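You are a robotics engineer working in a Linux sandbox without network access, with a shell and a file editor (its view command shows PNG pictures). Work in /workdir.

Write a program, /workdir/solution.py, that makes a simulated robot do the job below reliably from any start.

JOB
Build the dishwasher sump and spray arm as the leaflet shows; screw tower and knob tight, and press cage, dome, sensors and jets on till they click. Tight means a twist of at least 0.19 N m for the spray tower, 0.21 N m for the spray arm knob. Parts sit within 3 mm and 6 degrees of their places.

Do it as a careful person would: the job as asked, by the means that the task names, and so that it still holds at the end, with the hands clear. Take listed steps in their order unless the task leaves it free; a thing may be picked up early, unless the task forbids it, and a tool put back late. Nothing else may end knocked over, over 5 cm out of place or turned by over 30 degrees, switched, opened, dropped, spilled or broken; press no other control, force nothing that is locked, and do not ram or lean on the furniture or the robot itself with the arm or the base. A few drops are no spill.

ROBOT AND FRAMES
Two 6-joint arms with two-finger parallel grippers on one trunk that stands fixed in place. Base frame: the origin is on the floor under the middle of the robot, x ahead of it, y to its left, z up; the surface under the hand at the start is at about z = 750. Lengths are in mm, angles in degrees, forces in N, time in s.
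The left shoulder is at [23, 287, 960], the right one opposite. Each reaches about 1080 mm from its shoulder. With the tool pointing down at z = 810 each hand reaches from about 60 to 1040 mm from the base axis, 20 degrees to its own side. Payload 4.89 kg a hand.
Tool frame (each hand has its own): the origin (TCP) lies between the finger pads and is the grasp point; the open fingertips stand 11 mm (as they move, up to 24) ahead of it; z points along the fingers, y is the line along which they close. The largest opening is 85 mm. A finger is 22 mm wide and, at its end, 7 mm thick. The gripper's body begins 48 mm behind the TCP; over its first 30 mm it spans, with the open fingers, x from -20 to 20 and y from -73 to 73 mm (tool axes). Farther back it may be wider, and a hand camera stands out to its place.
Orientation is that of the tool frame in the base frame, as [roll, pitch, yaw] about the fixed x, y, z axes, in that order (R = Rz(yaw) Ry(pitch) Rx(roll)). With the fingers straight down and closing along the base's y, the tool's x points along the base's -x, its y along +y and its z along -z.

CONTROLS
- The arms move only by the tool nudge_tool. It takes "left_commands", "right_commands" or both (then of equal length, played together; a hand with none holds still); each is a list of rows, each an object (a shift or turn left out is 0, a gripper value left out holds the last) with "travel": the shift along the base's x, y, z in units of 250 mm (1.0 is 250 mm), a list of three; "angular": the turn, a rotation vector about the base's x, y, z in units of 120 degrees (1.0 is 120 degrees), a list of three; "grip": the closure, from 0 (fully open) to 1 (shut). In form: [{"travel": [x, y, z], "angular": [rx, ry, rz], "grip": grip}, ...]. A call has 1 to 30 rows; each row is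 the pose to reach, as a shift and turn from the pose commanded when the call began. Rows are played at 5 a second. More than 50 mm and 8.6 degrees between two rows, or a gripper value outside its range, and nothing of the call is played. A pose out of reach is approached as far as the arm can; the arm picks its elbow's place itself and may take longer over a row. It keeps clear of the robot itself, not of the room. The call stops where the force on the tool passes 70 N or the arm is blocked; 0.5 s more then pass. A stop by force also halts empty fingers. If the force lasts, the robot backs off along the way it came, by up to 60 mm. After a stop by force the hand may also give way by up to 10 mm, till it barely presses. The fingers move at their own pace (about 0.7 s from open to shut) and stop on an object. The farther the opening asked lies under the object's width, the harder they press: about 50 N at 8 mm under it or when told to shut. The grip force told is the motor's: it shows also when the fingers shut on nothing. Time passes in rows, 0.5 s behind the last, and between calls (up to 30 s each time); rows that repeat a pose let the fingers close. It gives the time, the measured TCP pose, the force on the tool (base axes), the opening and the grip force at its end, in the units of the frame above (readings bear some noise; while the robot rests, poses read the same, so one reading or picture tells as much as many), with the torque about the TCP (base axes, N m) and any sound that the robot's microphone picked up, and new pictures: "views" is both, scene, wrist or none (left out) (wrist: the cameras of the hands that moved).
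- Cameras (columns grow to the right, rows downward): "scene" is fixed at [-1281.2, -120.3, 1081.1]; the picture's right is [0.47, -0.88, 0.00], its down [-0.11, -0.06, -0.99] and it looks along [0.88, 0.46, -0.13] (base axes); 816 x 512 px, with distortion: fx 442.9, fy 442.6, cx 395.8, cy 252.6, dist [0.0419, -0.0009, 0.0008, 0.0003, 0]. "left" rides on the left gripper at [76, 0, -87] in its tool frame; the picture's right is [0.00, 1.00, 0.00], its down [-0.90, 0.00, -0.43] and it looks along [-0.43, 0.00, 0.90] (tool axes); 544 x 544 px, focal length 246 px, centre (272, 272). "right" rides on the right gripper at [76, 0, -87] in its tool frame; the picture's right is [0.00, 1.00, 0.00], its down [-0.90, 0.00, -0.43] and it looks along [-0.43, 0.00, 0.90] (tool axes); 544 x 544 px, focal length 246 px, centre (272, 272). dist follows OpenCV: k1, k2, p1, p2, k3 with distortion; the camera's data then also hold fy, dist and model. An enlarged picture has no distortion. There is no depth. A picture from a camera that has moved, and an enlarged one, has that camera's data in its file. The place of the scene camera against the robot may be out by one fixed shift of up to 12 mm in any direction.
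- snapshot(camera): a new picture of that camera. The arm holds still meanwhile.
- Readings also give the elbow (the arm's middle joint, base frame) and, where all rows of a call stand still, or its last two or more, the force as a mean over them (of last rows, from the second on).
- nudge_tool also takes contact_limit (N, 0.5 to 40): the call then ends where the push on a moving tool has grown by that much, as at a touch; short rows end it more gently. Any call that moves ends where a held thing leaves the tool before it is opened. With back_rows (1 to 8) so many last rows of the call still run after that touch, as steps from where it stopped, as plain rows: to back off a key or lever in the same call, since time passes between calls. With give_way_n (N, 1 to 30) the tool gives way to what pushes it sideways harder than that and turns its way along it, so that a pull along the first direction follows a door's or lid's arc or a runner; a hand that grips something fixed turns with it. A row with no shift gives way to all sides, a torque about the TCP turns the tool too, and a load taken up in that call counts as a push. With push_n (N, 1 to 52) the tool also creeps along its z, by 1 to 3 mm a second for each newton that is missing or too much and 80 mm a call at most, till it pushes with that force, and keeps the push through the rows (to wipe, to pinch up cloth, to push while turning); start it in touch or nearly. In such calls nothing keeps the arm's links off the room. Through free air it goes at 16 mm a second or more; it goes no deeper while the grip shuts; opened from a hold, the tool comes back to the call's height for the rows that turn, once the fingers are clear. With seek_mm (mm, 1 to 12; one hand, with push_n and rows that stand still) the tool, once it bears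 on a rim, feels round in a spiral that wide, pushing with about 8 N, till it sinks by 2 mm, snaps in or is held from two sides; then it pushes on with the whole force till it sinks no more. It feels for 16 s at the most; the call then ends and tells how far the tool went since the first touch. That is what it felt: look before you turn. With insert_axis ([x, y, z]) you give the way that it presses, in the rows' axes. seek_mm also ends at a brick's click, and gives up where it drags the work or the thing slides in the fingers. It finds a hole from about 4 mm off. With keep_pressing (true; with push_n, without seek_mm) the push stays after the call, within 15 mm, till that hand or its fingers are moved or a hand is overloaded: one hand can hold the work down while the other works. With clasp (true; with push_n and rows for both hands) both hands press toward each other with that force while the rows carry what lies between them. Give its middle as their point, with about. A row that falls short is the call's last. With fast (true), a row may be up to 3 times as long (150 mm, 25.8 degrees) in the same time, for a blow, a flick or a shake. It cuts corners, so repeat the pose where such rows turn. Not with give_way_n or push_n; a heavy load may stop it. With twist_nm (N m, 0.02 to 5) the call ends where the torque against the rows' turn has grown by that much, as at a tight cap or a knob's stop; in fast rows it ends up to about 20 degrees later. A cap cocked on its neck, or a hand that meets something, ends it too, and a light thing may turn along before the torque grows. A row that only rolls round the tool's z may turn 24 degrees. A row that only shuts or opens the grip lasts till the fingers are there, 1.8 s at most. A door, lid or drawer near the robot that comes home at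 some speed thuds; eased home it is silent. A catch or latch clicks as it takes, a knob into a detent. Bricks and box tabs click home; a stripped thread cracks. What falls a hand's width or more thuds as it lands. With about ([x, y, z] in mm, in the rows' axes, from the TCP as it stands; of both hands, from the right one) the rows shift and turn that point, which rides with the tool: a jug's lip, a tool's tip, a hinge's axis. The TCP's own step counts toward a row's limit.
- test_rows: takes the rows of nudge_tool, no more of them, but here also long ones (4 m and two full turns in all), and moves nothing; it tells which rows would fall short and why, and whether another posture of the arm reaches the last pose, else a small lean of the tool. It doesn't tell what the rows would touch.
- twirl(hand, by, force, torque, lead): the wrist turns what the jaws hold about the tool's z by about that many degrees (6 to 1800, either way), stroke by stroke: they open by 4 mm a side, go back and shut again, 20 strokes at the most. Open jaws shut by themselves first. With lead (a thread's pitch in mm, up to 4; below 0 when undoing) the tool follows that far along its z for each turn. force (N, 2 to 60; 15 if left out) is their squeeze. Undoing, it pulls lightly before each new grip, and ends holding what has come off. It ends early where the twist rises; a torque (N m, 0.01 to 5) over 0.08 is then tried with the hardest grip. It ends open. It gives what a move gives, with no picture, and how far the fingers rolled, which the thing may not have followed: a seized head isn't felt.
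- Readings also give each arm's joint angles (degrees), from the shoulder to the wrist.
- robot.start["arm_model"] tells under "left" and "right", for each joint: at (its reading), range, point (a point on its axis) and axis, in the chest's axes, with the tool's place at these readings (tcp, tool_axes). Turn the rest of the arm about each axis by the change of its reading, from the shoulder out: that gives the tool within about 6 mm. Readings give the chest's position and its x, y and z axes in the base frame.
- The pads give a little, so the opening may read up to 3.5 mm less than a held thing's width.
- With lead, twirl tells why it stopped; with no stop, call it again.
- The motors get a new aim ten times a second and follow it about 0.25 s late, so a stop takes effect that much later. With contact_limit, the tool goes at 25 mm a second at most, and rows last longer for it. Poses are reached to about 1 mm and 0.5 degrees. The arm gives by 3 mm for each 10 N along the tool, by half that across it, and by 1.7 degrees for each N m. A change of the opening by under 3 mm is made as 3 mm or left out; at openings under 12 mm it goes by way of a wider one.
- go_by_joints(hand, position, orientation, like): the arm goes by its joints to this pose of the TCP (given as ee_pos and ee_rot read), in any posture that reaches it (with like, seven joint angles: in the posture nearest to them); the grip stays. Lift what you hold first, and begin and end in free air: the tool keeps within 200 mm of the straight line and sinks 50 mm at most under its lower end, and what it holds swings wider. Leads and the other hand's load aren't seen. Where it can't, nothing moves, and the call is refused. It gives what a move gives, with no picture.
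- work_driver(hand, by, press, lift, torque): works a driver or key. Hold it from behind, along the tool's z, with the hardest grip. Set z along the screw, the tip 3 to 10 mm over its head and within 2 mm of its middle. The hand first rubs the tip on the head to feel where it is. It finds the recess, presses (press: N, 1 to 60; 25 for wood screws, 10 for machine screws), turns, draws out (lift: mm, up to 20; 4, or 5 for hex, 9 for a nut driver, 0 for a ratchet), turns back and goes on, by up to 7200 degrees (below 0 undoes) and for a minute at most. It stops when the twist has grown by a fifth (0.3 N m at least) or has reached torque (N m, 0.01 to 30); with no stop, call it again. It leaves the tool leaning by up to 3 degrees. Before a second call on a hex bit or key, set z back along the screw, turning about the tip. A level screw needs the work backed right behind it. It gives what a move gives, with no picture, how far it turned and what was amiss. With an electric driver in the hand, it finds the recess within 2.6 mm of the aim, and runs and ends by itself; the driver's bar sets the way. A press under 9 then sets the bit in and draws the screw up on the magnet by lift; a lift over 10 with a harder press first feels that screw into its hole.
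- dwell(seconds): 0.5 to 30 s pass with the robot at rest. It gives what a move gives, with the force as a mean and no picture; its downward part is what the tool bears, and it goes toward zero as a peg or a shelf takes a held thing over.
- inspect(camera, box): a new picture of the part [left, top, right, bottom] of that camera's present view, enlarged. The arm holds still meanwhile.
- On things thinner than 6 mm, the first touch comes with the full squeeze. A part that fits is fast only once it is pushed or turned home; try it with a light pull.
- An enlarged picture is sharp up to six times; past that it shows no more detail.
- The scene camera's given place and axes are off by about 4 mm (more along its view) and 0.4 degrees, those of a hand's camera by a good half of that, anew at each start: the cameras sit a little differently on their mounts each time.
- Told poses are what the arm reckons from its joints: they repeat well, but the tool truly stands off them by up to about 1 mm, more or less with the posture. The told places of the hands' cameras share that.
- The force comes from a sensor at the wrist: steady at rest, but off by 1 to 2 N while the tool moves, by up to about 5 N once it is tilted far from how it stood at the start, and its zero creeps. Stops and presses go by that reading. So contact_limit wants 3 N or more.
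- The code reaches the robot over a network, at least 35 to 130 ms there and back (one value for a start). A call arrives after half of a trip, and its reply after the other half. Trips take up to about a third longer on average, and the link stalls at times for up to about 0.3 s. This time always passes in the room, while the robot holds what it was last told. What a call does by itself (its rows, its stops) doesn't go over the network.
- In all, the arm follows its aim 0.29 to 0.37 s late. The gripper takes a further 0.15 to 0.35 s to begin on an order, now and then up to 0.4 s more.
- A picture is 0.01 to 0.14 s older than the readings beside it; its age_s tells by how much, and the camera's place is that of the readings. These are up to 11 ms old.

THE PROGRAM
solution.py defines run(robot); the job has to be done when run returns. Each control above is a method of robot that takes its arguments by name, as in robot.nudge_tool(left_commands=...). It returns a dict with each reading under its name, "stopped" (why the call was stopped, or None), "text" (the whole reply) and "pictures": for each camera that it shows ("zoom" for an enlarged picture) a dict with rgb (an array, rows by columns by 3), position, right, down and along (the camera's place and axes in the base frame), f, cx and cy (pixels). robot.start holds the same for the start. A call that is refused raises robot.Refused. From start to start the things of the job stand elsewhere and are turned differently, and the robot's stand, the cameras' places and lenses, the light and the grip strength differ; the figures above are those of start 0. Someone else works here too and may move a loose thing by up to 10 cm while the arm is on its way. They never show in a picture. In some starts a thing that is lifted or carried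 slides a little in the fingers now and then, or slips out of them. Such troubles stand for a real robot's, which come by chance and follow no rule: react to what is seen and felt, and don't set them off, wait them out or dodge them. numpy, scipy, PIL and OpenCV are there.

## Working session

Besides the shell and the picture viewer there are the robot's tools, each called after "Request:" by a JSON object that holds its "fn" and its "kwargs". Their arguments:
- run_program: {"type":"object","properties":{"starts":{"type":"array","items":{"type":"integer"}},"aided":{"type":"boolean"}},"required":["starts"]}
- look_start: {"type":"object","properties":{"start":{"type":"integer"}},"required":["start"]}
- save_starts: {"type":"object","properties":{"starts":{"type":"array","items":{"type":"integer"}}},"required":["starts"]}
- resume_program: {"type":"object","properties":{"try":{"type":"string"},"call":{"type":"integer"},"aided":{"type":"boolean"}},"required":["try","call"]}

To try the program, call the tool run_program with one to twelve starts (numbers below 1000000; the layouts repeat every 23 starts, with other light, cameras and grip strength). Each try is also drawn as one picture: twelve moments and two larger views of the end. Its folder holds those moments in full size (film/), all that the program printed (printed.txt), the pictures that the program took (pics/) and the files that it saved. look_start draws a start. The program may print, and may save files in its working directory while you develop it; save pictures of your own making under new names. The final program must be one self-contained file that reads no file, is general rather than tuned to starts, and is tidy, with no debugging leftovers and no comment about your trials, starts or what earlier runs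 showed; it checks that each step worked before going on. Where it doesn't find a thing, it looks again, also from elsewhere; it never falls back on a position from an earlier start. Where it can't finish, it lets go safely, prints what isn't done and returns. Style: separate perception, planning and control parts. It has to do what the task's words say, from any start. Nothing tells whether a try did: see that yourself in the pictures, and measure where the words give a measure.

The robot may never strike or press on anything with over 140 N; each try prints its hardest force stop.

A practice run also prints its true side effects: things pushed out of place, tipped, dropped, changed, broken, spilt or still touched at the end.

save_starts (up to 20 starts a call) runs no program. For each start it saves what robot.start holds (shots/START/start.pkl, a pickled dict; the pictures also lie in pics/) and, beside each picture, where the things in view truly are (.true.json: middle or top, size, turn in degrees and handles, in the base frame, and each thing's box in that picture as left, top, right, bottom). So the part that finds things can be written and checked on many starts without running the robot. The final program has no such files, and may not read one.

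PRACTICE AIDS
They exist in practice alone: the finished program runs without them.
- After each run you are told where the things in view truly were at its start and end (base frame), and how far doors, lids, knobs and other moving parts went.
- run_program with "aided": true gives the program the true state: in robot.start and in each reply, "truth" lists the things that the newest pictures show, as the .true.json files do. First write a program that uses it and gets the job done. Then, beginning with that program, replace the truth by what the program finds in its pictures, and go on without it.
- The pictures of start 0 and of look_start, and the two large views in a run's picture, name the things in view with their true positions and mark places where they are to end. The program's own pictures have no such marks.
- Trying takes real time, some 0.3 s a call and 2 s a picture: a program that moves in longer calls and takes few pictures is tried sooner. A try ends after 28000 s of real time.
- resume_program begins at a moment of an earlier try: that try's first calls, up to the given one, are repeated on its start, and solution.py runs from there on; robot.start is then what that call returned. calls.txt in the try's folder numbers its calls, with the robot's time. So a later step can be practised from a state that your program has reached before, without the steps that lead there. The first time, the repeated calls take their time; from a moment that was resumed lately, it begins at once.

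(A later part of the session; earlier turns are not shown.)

```bash
cd /workdir; ls runs | tail -20; wc -l src/*
```

```text
034_start109
034_start110
034_start112
034_start113
034_start92
034_start93
034_start96
035_start102
036_start115
036_start117
036_start118
036_start121
036_start122
036_start124
036_start126
036_start128
036_start130
036_start131
036_start132
036_start137
   296 src/a_geometry.py
   184 src/b_models.py
   437 src/c_perception.py
   226 src/d_scene.py
   380 src/e_planning.py
   555 src/f_control.py
   253 src/g_job.py
  2331 total
```

```bash
cd /workdir
cat src/e_planning.py
```

```text
from d_scene import *  # DEV
# ======================================================================================
# Planning
# ======================================================================================


def tool_pose(position, yaw, lean=0.0):
    """Tool pose with the fingers down, then leant forward (away from the camera) and turned by yaw."""
    return shift(position) @ turn(Z * yaw) @ turn(-Y * lean) @ FINGERS_DOWN


class Linkage:
    """Kinematics of one arm, from the model that the robot gives."""

    def __init__(self, model, chest):
        real = [index for index, axis in enumerate(model["axis"]) if any(axis)]
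        self.at, self.range = np.array(model["at"])[real], np.array(model["range"])[real]
        self.points = carry(chest, np.array(model["point"])[real])
        self.axes = unit(np.array(model["axis"])[real] @ chest[:3, :3].T)
        self.tool = shift(model["tcp"])
        self.tool[:3, :3] = Rotation.from_matrix(np.array(model["tool_axes"]).T).as_matrix()
        self.tool = chest @ self.tool
        self.offset = (origin(self.tool) - self.points[0]) @ self.axes[1] * np.sign(
            self.axes[1] @ np.cross(Z, origin(self.tool) - self.points[0]))

    def bearing(self, position):
        """Direction of the arm's plane when the tool hangs at a position."""
        x, y, _ = position - self.points[0]
        return math.degrees(math.atan2(y, x) - math.asin(np.clip(self.offset / math.hypot(x, y), -1, 1)))

    def split(self, tool):
        """A tool's turn as its swing away from straight down and its yaw, within the wrist's range."""
        lean = swing(-Z, tool[:3, 2])
        yaw = heading(turn(-lean) @ tool @ FINGERS_DOWN)
        bearing = self.bearing(origin(tool))
        return lean, bearing + wrap(yaw - bearing)

    def between(self, start, end, step, angle_step):
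        """Poses along a straight way from one pose to another that the wrist can follow."""
        (lean0, yaw0), (lean1, yaw1) = self.split(start), self.split(end)
        way = origin(end) - origin(start)
        count = math.ceil(max(np.linalg.norm(way) / step,
                              (np.linalg.norm(lean1 - lean0) + abs(yaw1 - yaw0)) / angle_step, 1))
        return [shift(origin(start) + t * way) @ turn(lean0 + t * (lean1 - lean0))
                @ turn(Z * (yaw0 + t * (yaw1 - yaw0))) @ FINGERS_DOWN for t in np.arange(1, count + 1) / count]

    def forward(self, joints):
        pose, points, axes = np.eye(4), [], []
        for point, axis, angle in zip(self.points, self.axes, joints - self.at):
            points.append(carry(pose, point))
            axes.append(pose[:3, :3] @ axis)
            pose = pose @ turn(axis * angle, point)
        return pose @ self.tool, np.array(points), np.array(axes)

    def reach(self, tool):
        """The places of the joints with the tool at a pose; None if that is not within easy reach."""
        joints = self.at.copy()
        swivel = self.bearing(origin(tool)) - self.bearing(origin(self.tool))
        joints[0] += swivel * self.axes[0][2]
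        joints[5] += (self.split(tool)[1] - self.split(self.tool)[1] - swivel) * self.axes[5][2]
        for _ in range(40):
            pose, points, axes = self.forward(joints)
            miss = np.hstack([origin(tool) - origin(pose), 4 * rotation_vector(tool @ inverse(pose))])
            if np.linalg.norm(miss) < 1:
                within = (joints > self.range[:, 0] + 12) & (joints < self.range[:, 1] - 12)
                return points if within.all() and 20 < abs(joints[4]) < 160 else None
            slopes = np.hstack([np.radians(np.cross(axes, origin(pose) - points)), 4 * axes]).T
            step = np.linalg.solve(slopes.T @ slopes + 0.05 * np.eye(6), slopes.T @ miss)
            joints += step / max(1, np.abs(step).max() / 15)
            joints[2] = max(joints[2], 5)
        return None


def swept_boxes(width, opening, margin):
    """The room that the hand takes as it shuts from an opening to a width, with a margin on its outer sides."""
    shut, wide = hand_boxes(width + 0.8), hand_boxes(opening)
    boxes = np.stack([np.minimum(shut, wide)[..., 0], np.maximum(shut, wide)[..., 1]], axis=-1)
    growth = np.tile([[-margin, margin], [-margin, margin], [0, 1.2]], (len(boxes), 1, 1))
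    growth[0:6:2, 1, 1] = growth[1:6:2, 1, 0] = 0
    growth[6:] = (-4, 4)
    return boxes + growth


def rise_over(tool, boxes, points):
    """How far boxes that are lowered from above stop over a tool pose, as they meet the first of some points."""
    up = np.where(abs(tool[2, :3]) < 1e-6, 1e-6, tool[2, :3])
    steps = (carry(inverse(tool), points) / up).T[..., None]
    near, far = np.sort(boxes / up[:, None], axis=-1).T
    enter, leave = (steps - far[:, None]).max(axis=0), (steps - near[:, None]).min(axis=0)
    return leave[enter < leave].max(initial=-math.inf)


def room_at(place, points):
    """The distance from a place to the nearest of some points, seen from above."""
    return np.hypot(*(points - place)[:, :2].T).min()


def weakness(tool, width, ends):
    """The cost of a grip that has too little of the line between two points well on its pads."""
    x, _, z = carry(inverse(tool), line(*ends, 0.5)[0]).T
    inset = np.minimum(11 - abs(x), 18.5 - abs(z - fingertip(width) + 18.5))
    length = np.linalg.norm(ends[1] - ends[0])
    held = np.clip(inset / 3, 0, 1).mean() * length
    return 30 * max(0, 1 - held / min(length - 1.5, 11)) ** 2 if held > 2 else math.inf


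def resting_leans(shape, pose):
    """The leans of the hand at which a part, held at a pose in the tool frame, can be put down; each with a cost."""
    if abs(pose[1, 2]) > 0.5:
        return [(24 + 4 * math.hypot(pose[0, 2], pose[2, 2]), 0)]
    stand = math.degrees(math.atan2(-pose[0, 2], -pose[2, 2]))
    leans = [(0, stand), (3, stand - math.copysign(shape.tipping / 2, stand)),
             (20, wrap(stand + 90)), (20, wrap(stand - 90))]
    return [(cost, lean) for cost, lean in leans if -75 <= lean <= 55]


@dataclass
class Grip:
    """How a part sits in the hand."""
    pose: np.ndarray            # of the part, in the tool frame
    width: float
    opening: float              # to come and to go with
    direct: bool                # whether it can be seated like this; if not, it is put down to be taken anew

    def raised(self, tool, rise):
        """The tool's pose and the grip, when the part is taken higher up."""
        higher = shift(Z * rise) @ tool
        return higher, replace(self, pose=inverse(higher) @ tool @ self.pose)


class Planner:
    """Finds poses and ways for one arm that keep it clear of all that is in the scene."""

    def __init__(self, scene, linkage, camera):
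        self.scene, self.linkage, self.camera = scene, linkage, camera
        self.failed = []

    def rise(self, tool, boxes, points):
        """How much higher than a pose the hand has to stay to be clear of the floor and of some points."""
        corners = carry(tool, corners_of(boxes)).reshape(-1, 3)
        (left, front, low), (right, back, _) = corners.min(axis=0), corners.max(axis=0)
        x, y, z = points.T
        near = points[(z > low) & (x > left) & (x < right) & (y > front) & (y < back)]
        return max(0, rise_over(tool, boxes, near), (self.scene.floor(corners) - corners[:, 2]).max())

    def wall_gap(self, tool, opening, joints=None):
        wall = inverse(self.scene.wall)
        gap = carry(wall @ tool, corners_of(hand_boxes(opening)))[..., 0].min() - 5
        return gap if joints is None else min(gap, (carry(wall, joints[3:])[:, 0] - LINK_RADII).min())

    def is_free(self, tool, opening):
        """Whether the arm reaches a pose with its links clear of wall, bench, leaflet and trunk."""
        joints = self.linkage.reach(tool) if self.wall_gap(tool, opening) > 0 else None
        if joints is None or self.wall_gap(tool, opening, joints) < 0:
            return False
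        links = joints[3:]
        room = np.min([links[:, 2] - self.scene.table - 50, -carry(inverse(self.scene.leaflet.pose), links)[:, 1],
                       np.hypot(*links[:, :2].T) - TRUNK_RADIUS], axis=0)
        return bool((room > LINK_RADII).all())

    def awkwardness(self, tool, yaw):
        """What it costs to be turned away from a yaw, to lean, and to come near a pose that has failed."""
        lean, own = self.linkage.split(tool)
        tried = sum(np.linalg.norm(origin(tool) - origin(pose)) < 15
                    and np.linalg.norm(rotation_vector(tool @ inverse(pose))) < 20 for pose in self.failed)
        return abs(wrap(own - yaw)) / 150 + np.linalg.norm(lean) / 15 + 3 * tried

    def route(self, start, end, opening, load=None):
        """Corners of a way: up, across at a safe height and clear of the wall, and down. The load is a held body."""
        boxes = hand_boxes(opening)
        if load:
            points = carry(inverse(start), load.points)
            boxes = np.vstack([boxes, [np.column_stack([points.min(axis=0), points.max(axis=0)])]])
        boxes += (-8, 8)
        height = min(start[2, 3], end[2, 3])
        corners = [shift(Z * (height - pose[2, 3])) @ pose for pose in (start, end)]
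        lack = -min(self.wall_gap(pose, opening, self.linkage.reach(pose))
                    for pose in self.linkage.between(*corners, 60, 15))
        if lack > 3:
            corners[1:1] = [shift(self.scene.wall[:3, 0] * (lack + 5)) @ pose for pose in corners]
        poses = [pose for pair in zip(corners, corners[1:]) for pose in self.linkage.between(*pair, 15, 8)]
        points = self.scene.obstacles(load)
        lowest = min(carry(pose, corners_of(boxes))[..., 2].min() for pose in poses)
        rise = max(self.scene.table + TRAVEL_HEIGHT - lowest, *(self.rise(pose, boxes, points) for pose in poses))
        floors = [start[2, 3], *[height] * (len(corners) - 2), end[2, 3]]
        return [shift(Z * max(rise, floor - height)) @ pose for pose, floor in zip(corners, floors)] + [end]

    def cheapest(self, tools, yaw, boxes, points, opening, most, limit=math.inf):
        """Of some tool poses the free one that costs least, if under a limit: its cost, the pose, and its rise."""
        best = (limit, None, 0)
        for cost, tool in sorted(((self.awkwardness(tool, yaw), tool) for tool in tools), key=lambda pair: pair[0]):
            if cost >= best[0]:
                break
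            rise = self.rise(tool, boxes, points)
            cost += 4 * rise / most
            if rise <= most and cost < best[0] and self.is_free(shift(Z * rise) @ tool, opening):
                best = (cost, tool, rise)
        return best

    def sighting(self, point, height, yaw, slant, lean):
        """The tool pose with the camera at a height over a point, and set back from it by a slant."""
        tool = tool_pose(point + height * (Z - ring(1, yaw)[0] * math.tan(math.radians(slant))), yaw, lean)
        return shift(-tool[:3, :3] @ origin(self.camera.mount)) @ tool

    def eased(self, tool, point):
        """A pose swung about a point toward the shoulder, as far as it takes to be within easy reach."""
        axis = unit(np.cross(Z, self.linkage.points[0] - point))
        poses = (turn(axis * angle, point) @ tool for angle in range(0, 45, 5))
        return next((pose for pose in poses if self.linkage.reach(pose) is not None), tool)

    def viewpoint(self, point, height, opening, slant=0, yaw=None):
        """A free tool pose that is as near to such a sighting as can be; None if there is none."""
        yaw = self.scene.forward if yaw is None else yaw
        tools = [self.sighting(point, height, angle, slant + extra, max(0, slant - 20) + extra)
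                 for angle in yaw + np.arange(0, 360, 15) for extra in ((0, -15, 15, -30) if slant <= 20 else (0, 10))]
        _, tool, rise = self.cheapest(tools, yaw, hand_boxes(opening) + (-12, 12), self.scene.obstacles(), opening, 120)
        return None if tool is None else shift(Z * rise) @ tool

    def put(self, grip, poses, points, yaw, most, limit=math.inf):
        """Of some poses for a held part, the one that suits the hand best, as `cheapest` gives it."""
        boxes = swept_boxes(grip.width, grip.opening, 1.2)
        return self.cheapest([pose @ inverse(grip.pose) for pose in poses], yaw, boxes, points, grip.opening, most, limit)

    def seat(self, part, grip, points, most):
        """How to bring a held part to its place."""
        home, kind = self.scene.home(part), part.kind
        yaw = self.scene.forward
        if kind.fit == "screw":
            yaw = self.linkage.bearing(origin(home)) + STROKE
        if kind.fit == "jet":
            yaw = heading(home) + 180 * (part.place[0] < 0)
        first = 0 if kind.period else yaw - self.linkage.split(home @ inverse(grip.pose))[1]
        poses = [home @ turn(Z * angle) for angle in first + np.arange(0, 360, kind.period or 15)]
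        return self.put(grip, poses, points, yaw, most)

    def free_spots(self, part, points):
        """The places of the nearer tray that lie farthest from some points, and from the spray arm to come."""
        if part in (self.scene.knob, *self.scene.jets):
            points = np.vstack([points, self.scene.overhang(part)])
        tray = self.scene.trays[self.scene.side_of(part.body.middle)]
        spots = grid(120, 10) + Z * TRAY_FLOOR
        spots = carry(tray.pose, spots[(abs(spots[:, :2]) < TRAY_SIZE / 2 - 30).all(axis=1)])
        room = np.array([room_at(place, points) for place in spots])
        return [spots[index] for index in peaks(room, spots, 9, 25) if room[index] > part.kind.shape.radius + 8]

    def can_right(self, kind, pose, points):
        """Whether a part that lies at a pose can be taken there at a slant, as it has to be to stand it up."""
        hold = kind.holds[0]
        tool = tool_pose(carry(pose, Z * (hold.low + hold.high) / 2), heading(pose @ turn(Y * 90)), 45)
        tool = tool @ shift(-Z * fingertip(hold.width))
        return self.rise(tool, swept_boxes(hold.width, hold.width + 8, 4), points) < 4 \
            and self.is_free(tool, hold.width + 8)

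    def set_down(self, part, grip, spots, points, limit=math.inf):
        """How to put a held part down on a free spot: upright if it can be, else so that it can be stood up next."""
        shape, best = part.kind.shape, (limit, None, 0)
        for penalty, lean in resting_leans(shape, grip.pose):
            pose = tool_pose((0, 0, 0), self.scene.forward, lean) @ grip.pose
            pose = shift(-carry(pose, shape.middle)) @ pose
            pose = shift(-Z * carry(pose, shape.points)[:, 2].min()) @ pose
            for extra, place in zip(penalty + np.arange(len(spots)) / 4, spots):
                if extra + abs(lean) / 15 < best[0]:
                    poses = [shift(place) @ turn(Z * angle) @ pose for angle in range(0, 360, 30)]
                    poses = [pose for pose in poses if tilt(pose) < 45 or self.can_right(part.kind, pose, points)]
                    cost, tool, rise = self.put(grip, poses, points, self.scene.forward,
                                                5 if tilt(pose) > 45 else 2, best[0] - extra)
                    best = best if tool is None else (cost + extra, tool, rise)
        return best

    def holds(self, part):
        """The ways to set the pads on a part: its pose, the width, the line of contact, how low to reach, the yaws."""
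        kind, pose = part.kind, part.body.pose
        if part.upright or tilt(pose) > 168:
            pose = turn(swing(pose[:3, 2], Z if part.upright else -Z), part.body.middle) @ pose
        along = math.degrees(math.atan2(pose[1, 2], pose[0, 2]))
        for hold in kind.holds:
            ends = carry(pose, [(*hold.at, hold.low), (*hold.at, hold.high)])
            if hold.closing is not None:
                closing = pose @ turn(Z * hold.closing)
                yaws = [heading(closing) - 90, heading(closing) + 90] if abs(closing[2, 0]) < 0.2 else []
            elif abs(pose[2, 2]) > 0.999:
                yaws = self.scene.forward + np.arange(0, 360, 15)
            else:
                yaws = [along, along + 180]
            yield pose, hold.width, ends, ends[:, 2].min() - 7 * math.hypot(*pose[:2, 2]), yaws
        for closing in along + np.arange(-30, 31, 15) if abs(pose[2, 2]) < 0.6 else ():
            spread = (carry(pose, kind.solid) - part.body.middle) @ ring(1, closing)[0]
            middle = part.body.middle + ring(1, closing)[0] * (spread.min() + spread.max()) / 2
            if np.ptp(spread) < FULL_OPENING - 15:
                yield pose, np.ptp(spread), [middle - 5 * Z, middle + 3 * Z], middle[2] - 7, closing + np.array([-90, 90])

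    def grips(self, part, direct):
        """Tool poses at a part, the cheapest first, each with the least cost to come, a grip and a line of contact."""
        leans, slides = range(-45, 46, 15) if direct else range(-75, 51, 15), (0, -4, 4, -8, 8)
        if direct and part.kind.fit == "screw":
            leans, slides = (0,), (0,)
        options = []
        for pose, width, ends, lowest, yaws in self.holds(part):
            for yaw, lean, slide in itertools.product(yaws, leans, slides):
                tool = tool_pose(np.mean(ends, axis=0), yaw, lean) @ shift(0, 0, 6 - fingertip(width))
                corner = carry(tool, [(x, 0, fingertip(width)) for x in (-11, 11)])[:, 2].min()
                tool = shift(slide * ring(1, yaw)[0] + Z * (lowest - corner)) @ tool
                cost = self.awkwardness(tool, self.scene.forward) + abs(slide) / 5
                to_come = abs(lean) / 15 if direct else min(
                    (penalty + abs(rest) / 15 for penalty, rest in resting_leans(part.kind.shape, inverse(tool) @ pose)),
                    default=math.inf)
                options += [(cost + (6 - play) / 2, to_come, tool, ends,
                             Grip(inverse(tool) @ pose, width, min(width + 2 * play, FULL_OPENING), direct))
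                            for play in (6, 4, 2.5)]
        return sorted(options, key=lambda option: option[0] + option[1])

    def best_grip(self, part, direct):
        """The tool's pose and the grip to take a part with, to seat it or else to put it down; None if there is none."""
        points = self.scene.obstacles(part.body)
        spots = [] if direct else self.free_spots(part, points)
        best, least, seats = None, math.inf, {}
        for cost, to_come, tool, ends, grip in self.grips(part, direct):
            if cost + to_come >= least:
                break
            if self.wall_gap(tool, grip.opening) < 0:
                continue
            boxes = swept_boxes(grip.width, grip.opening, 2.5)
            rise = max(self.rise(tool, boxes, points), self.rise(tool, boxes, carry(tool @ grip.pose, part.kind.solid)))
            tool, grip = grip.raised(tool, rise)
            if cost + to_come + weakness(tool, grip.width, ends) >= least or not self.is_free(tool, grip.opening):
                continue
            if direct:
                key = (grip.opening, *grip.pose[:3, 0 if part.kind.period else 2:].round(1).ravel())
                extra, seat, rise = seats[key] = seats.get(key) or self.seat(part, grip, points, 30)
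                choices = [(extra + (rise - lift), *grip.raised(tool, lift))
                           for lift in np.linspace(max(0, rise - 3.5), rise, 3)]
            else:
                extra, seat, _ = self.set_down(part, grip, spots, points, least - cost)
                choices = [(extra, tool, grip)]
            for extra, tool, grip in choices if seat is not None else ():
                if cost + extra + weakness(tool, grip.width, ends) < least:
                    best, least = (tool, grip), cost + extra + weakness(tool, grip.width, ends)
        note("grip", part.kind.name, least, best and (best[1].opening, self.linkage.split(best[0])[1], np.linalg.norm(self.linkage.split(best[0])[0]), origin(best[1].pose)))  # DEV
        return best

    def shoving(self, part):
        """The pose from which the shut fingers can push a cramped part toward the housing, and the way; or None."""
        scene, middle = self.scene, part.body.middle
        points, steps = scene.obstacles(part.body), np.linspace(0, 1, 12)
        points = points[np.linalg.norm((points - middle)[:, :2], axis=1) < 200]
        bearings = heading(scene.trays[scene.side_of(middle)].pose) + np.arange(0, 360, 15)
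        for bearing in sorted(bearings, key=lambda angle: ring(1, angle)[0] @ (middle - origin(scene.frame)))[:12]:
            ahead = ring(1, bearing)[0]
            behind = ahead * (((part.body.points - middle) @ ahead).min() - 19) - 3 * Z
            way = ahead * SHOVE
            if min(room_at(middle + step * way, points) for step in steps[2:]) < part.kind.shape.radius - 1:
                continue
            tools = [tool_pose(middle + behind + slide * np.cross(Z, ahead), bearing + 180, lean) @ shift(-Z * fingertip(0))
                     for slide in (0, -4, 4, -8, 8) for lean in (0, 15, 30)]
            passed = np.vstack([part.body.points, *(points - step * way for step in steps)])
            _, tool, rise = self.cheapest(tools, scene.forward, swept_boxes(0, 1, 2), passed, 0, 5)
            if tool is not None:
                return shift(Z * rise) @ tool, way
        return None

    def pressing(self, part):
        """The tool's pose with the fingertips on a part that is home, and their opening."""
        height, opening, closing = part.kind.press
        tool = tool_pose(Z * (height + fingertip(opening)), closing - 90)
        grip = Grip(inverse(tool), opening, opening, True)
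        return self.seat(part, grip, self.scene.obstacles(part.body), 2)[1], opening

    def screw_grip(self, part, yaw):
        """The tool's pose to take a part on its thread, with the wrist at a yaw."""
        kind, hold, home = part.kind, part.kind.holds[0], origin(self.scene.home(part))
        height = kind.rest * max(0, 1 - part.turned / kind.thread) + hold.low + 0.5 + fingertip(hold.width)
        return tool_pose(home + Z * height, self.linkage.bearing(home) + yaw)

    def blade_grip(self, side, angle):
        """The tool's pose to take that blade of the mounted spray arm which stays on one side in a turn by an angle."""
        hold, arm = BLADE_HOLD, self.scene.arm
        middle = -90 * SIDES[side] - angle / 2
        yaw = middle + wrap(heading(arm.body.pose) - middle, 180)
        place = Z * (hold.low - 2 + fingertip(hold.width)) + hold.at[0] * ring(1, yaw)[0]
        return tool_pose(origin(self.scene.home(arm)) + place, yaw + 180)
```

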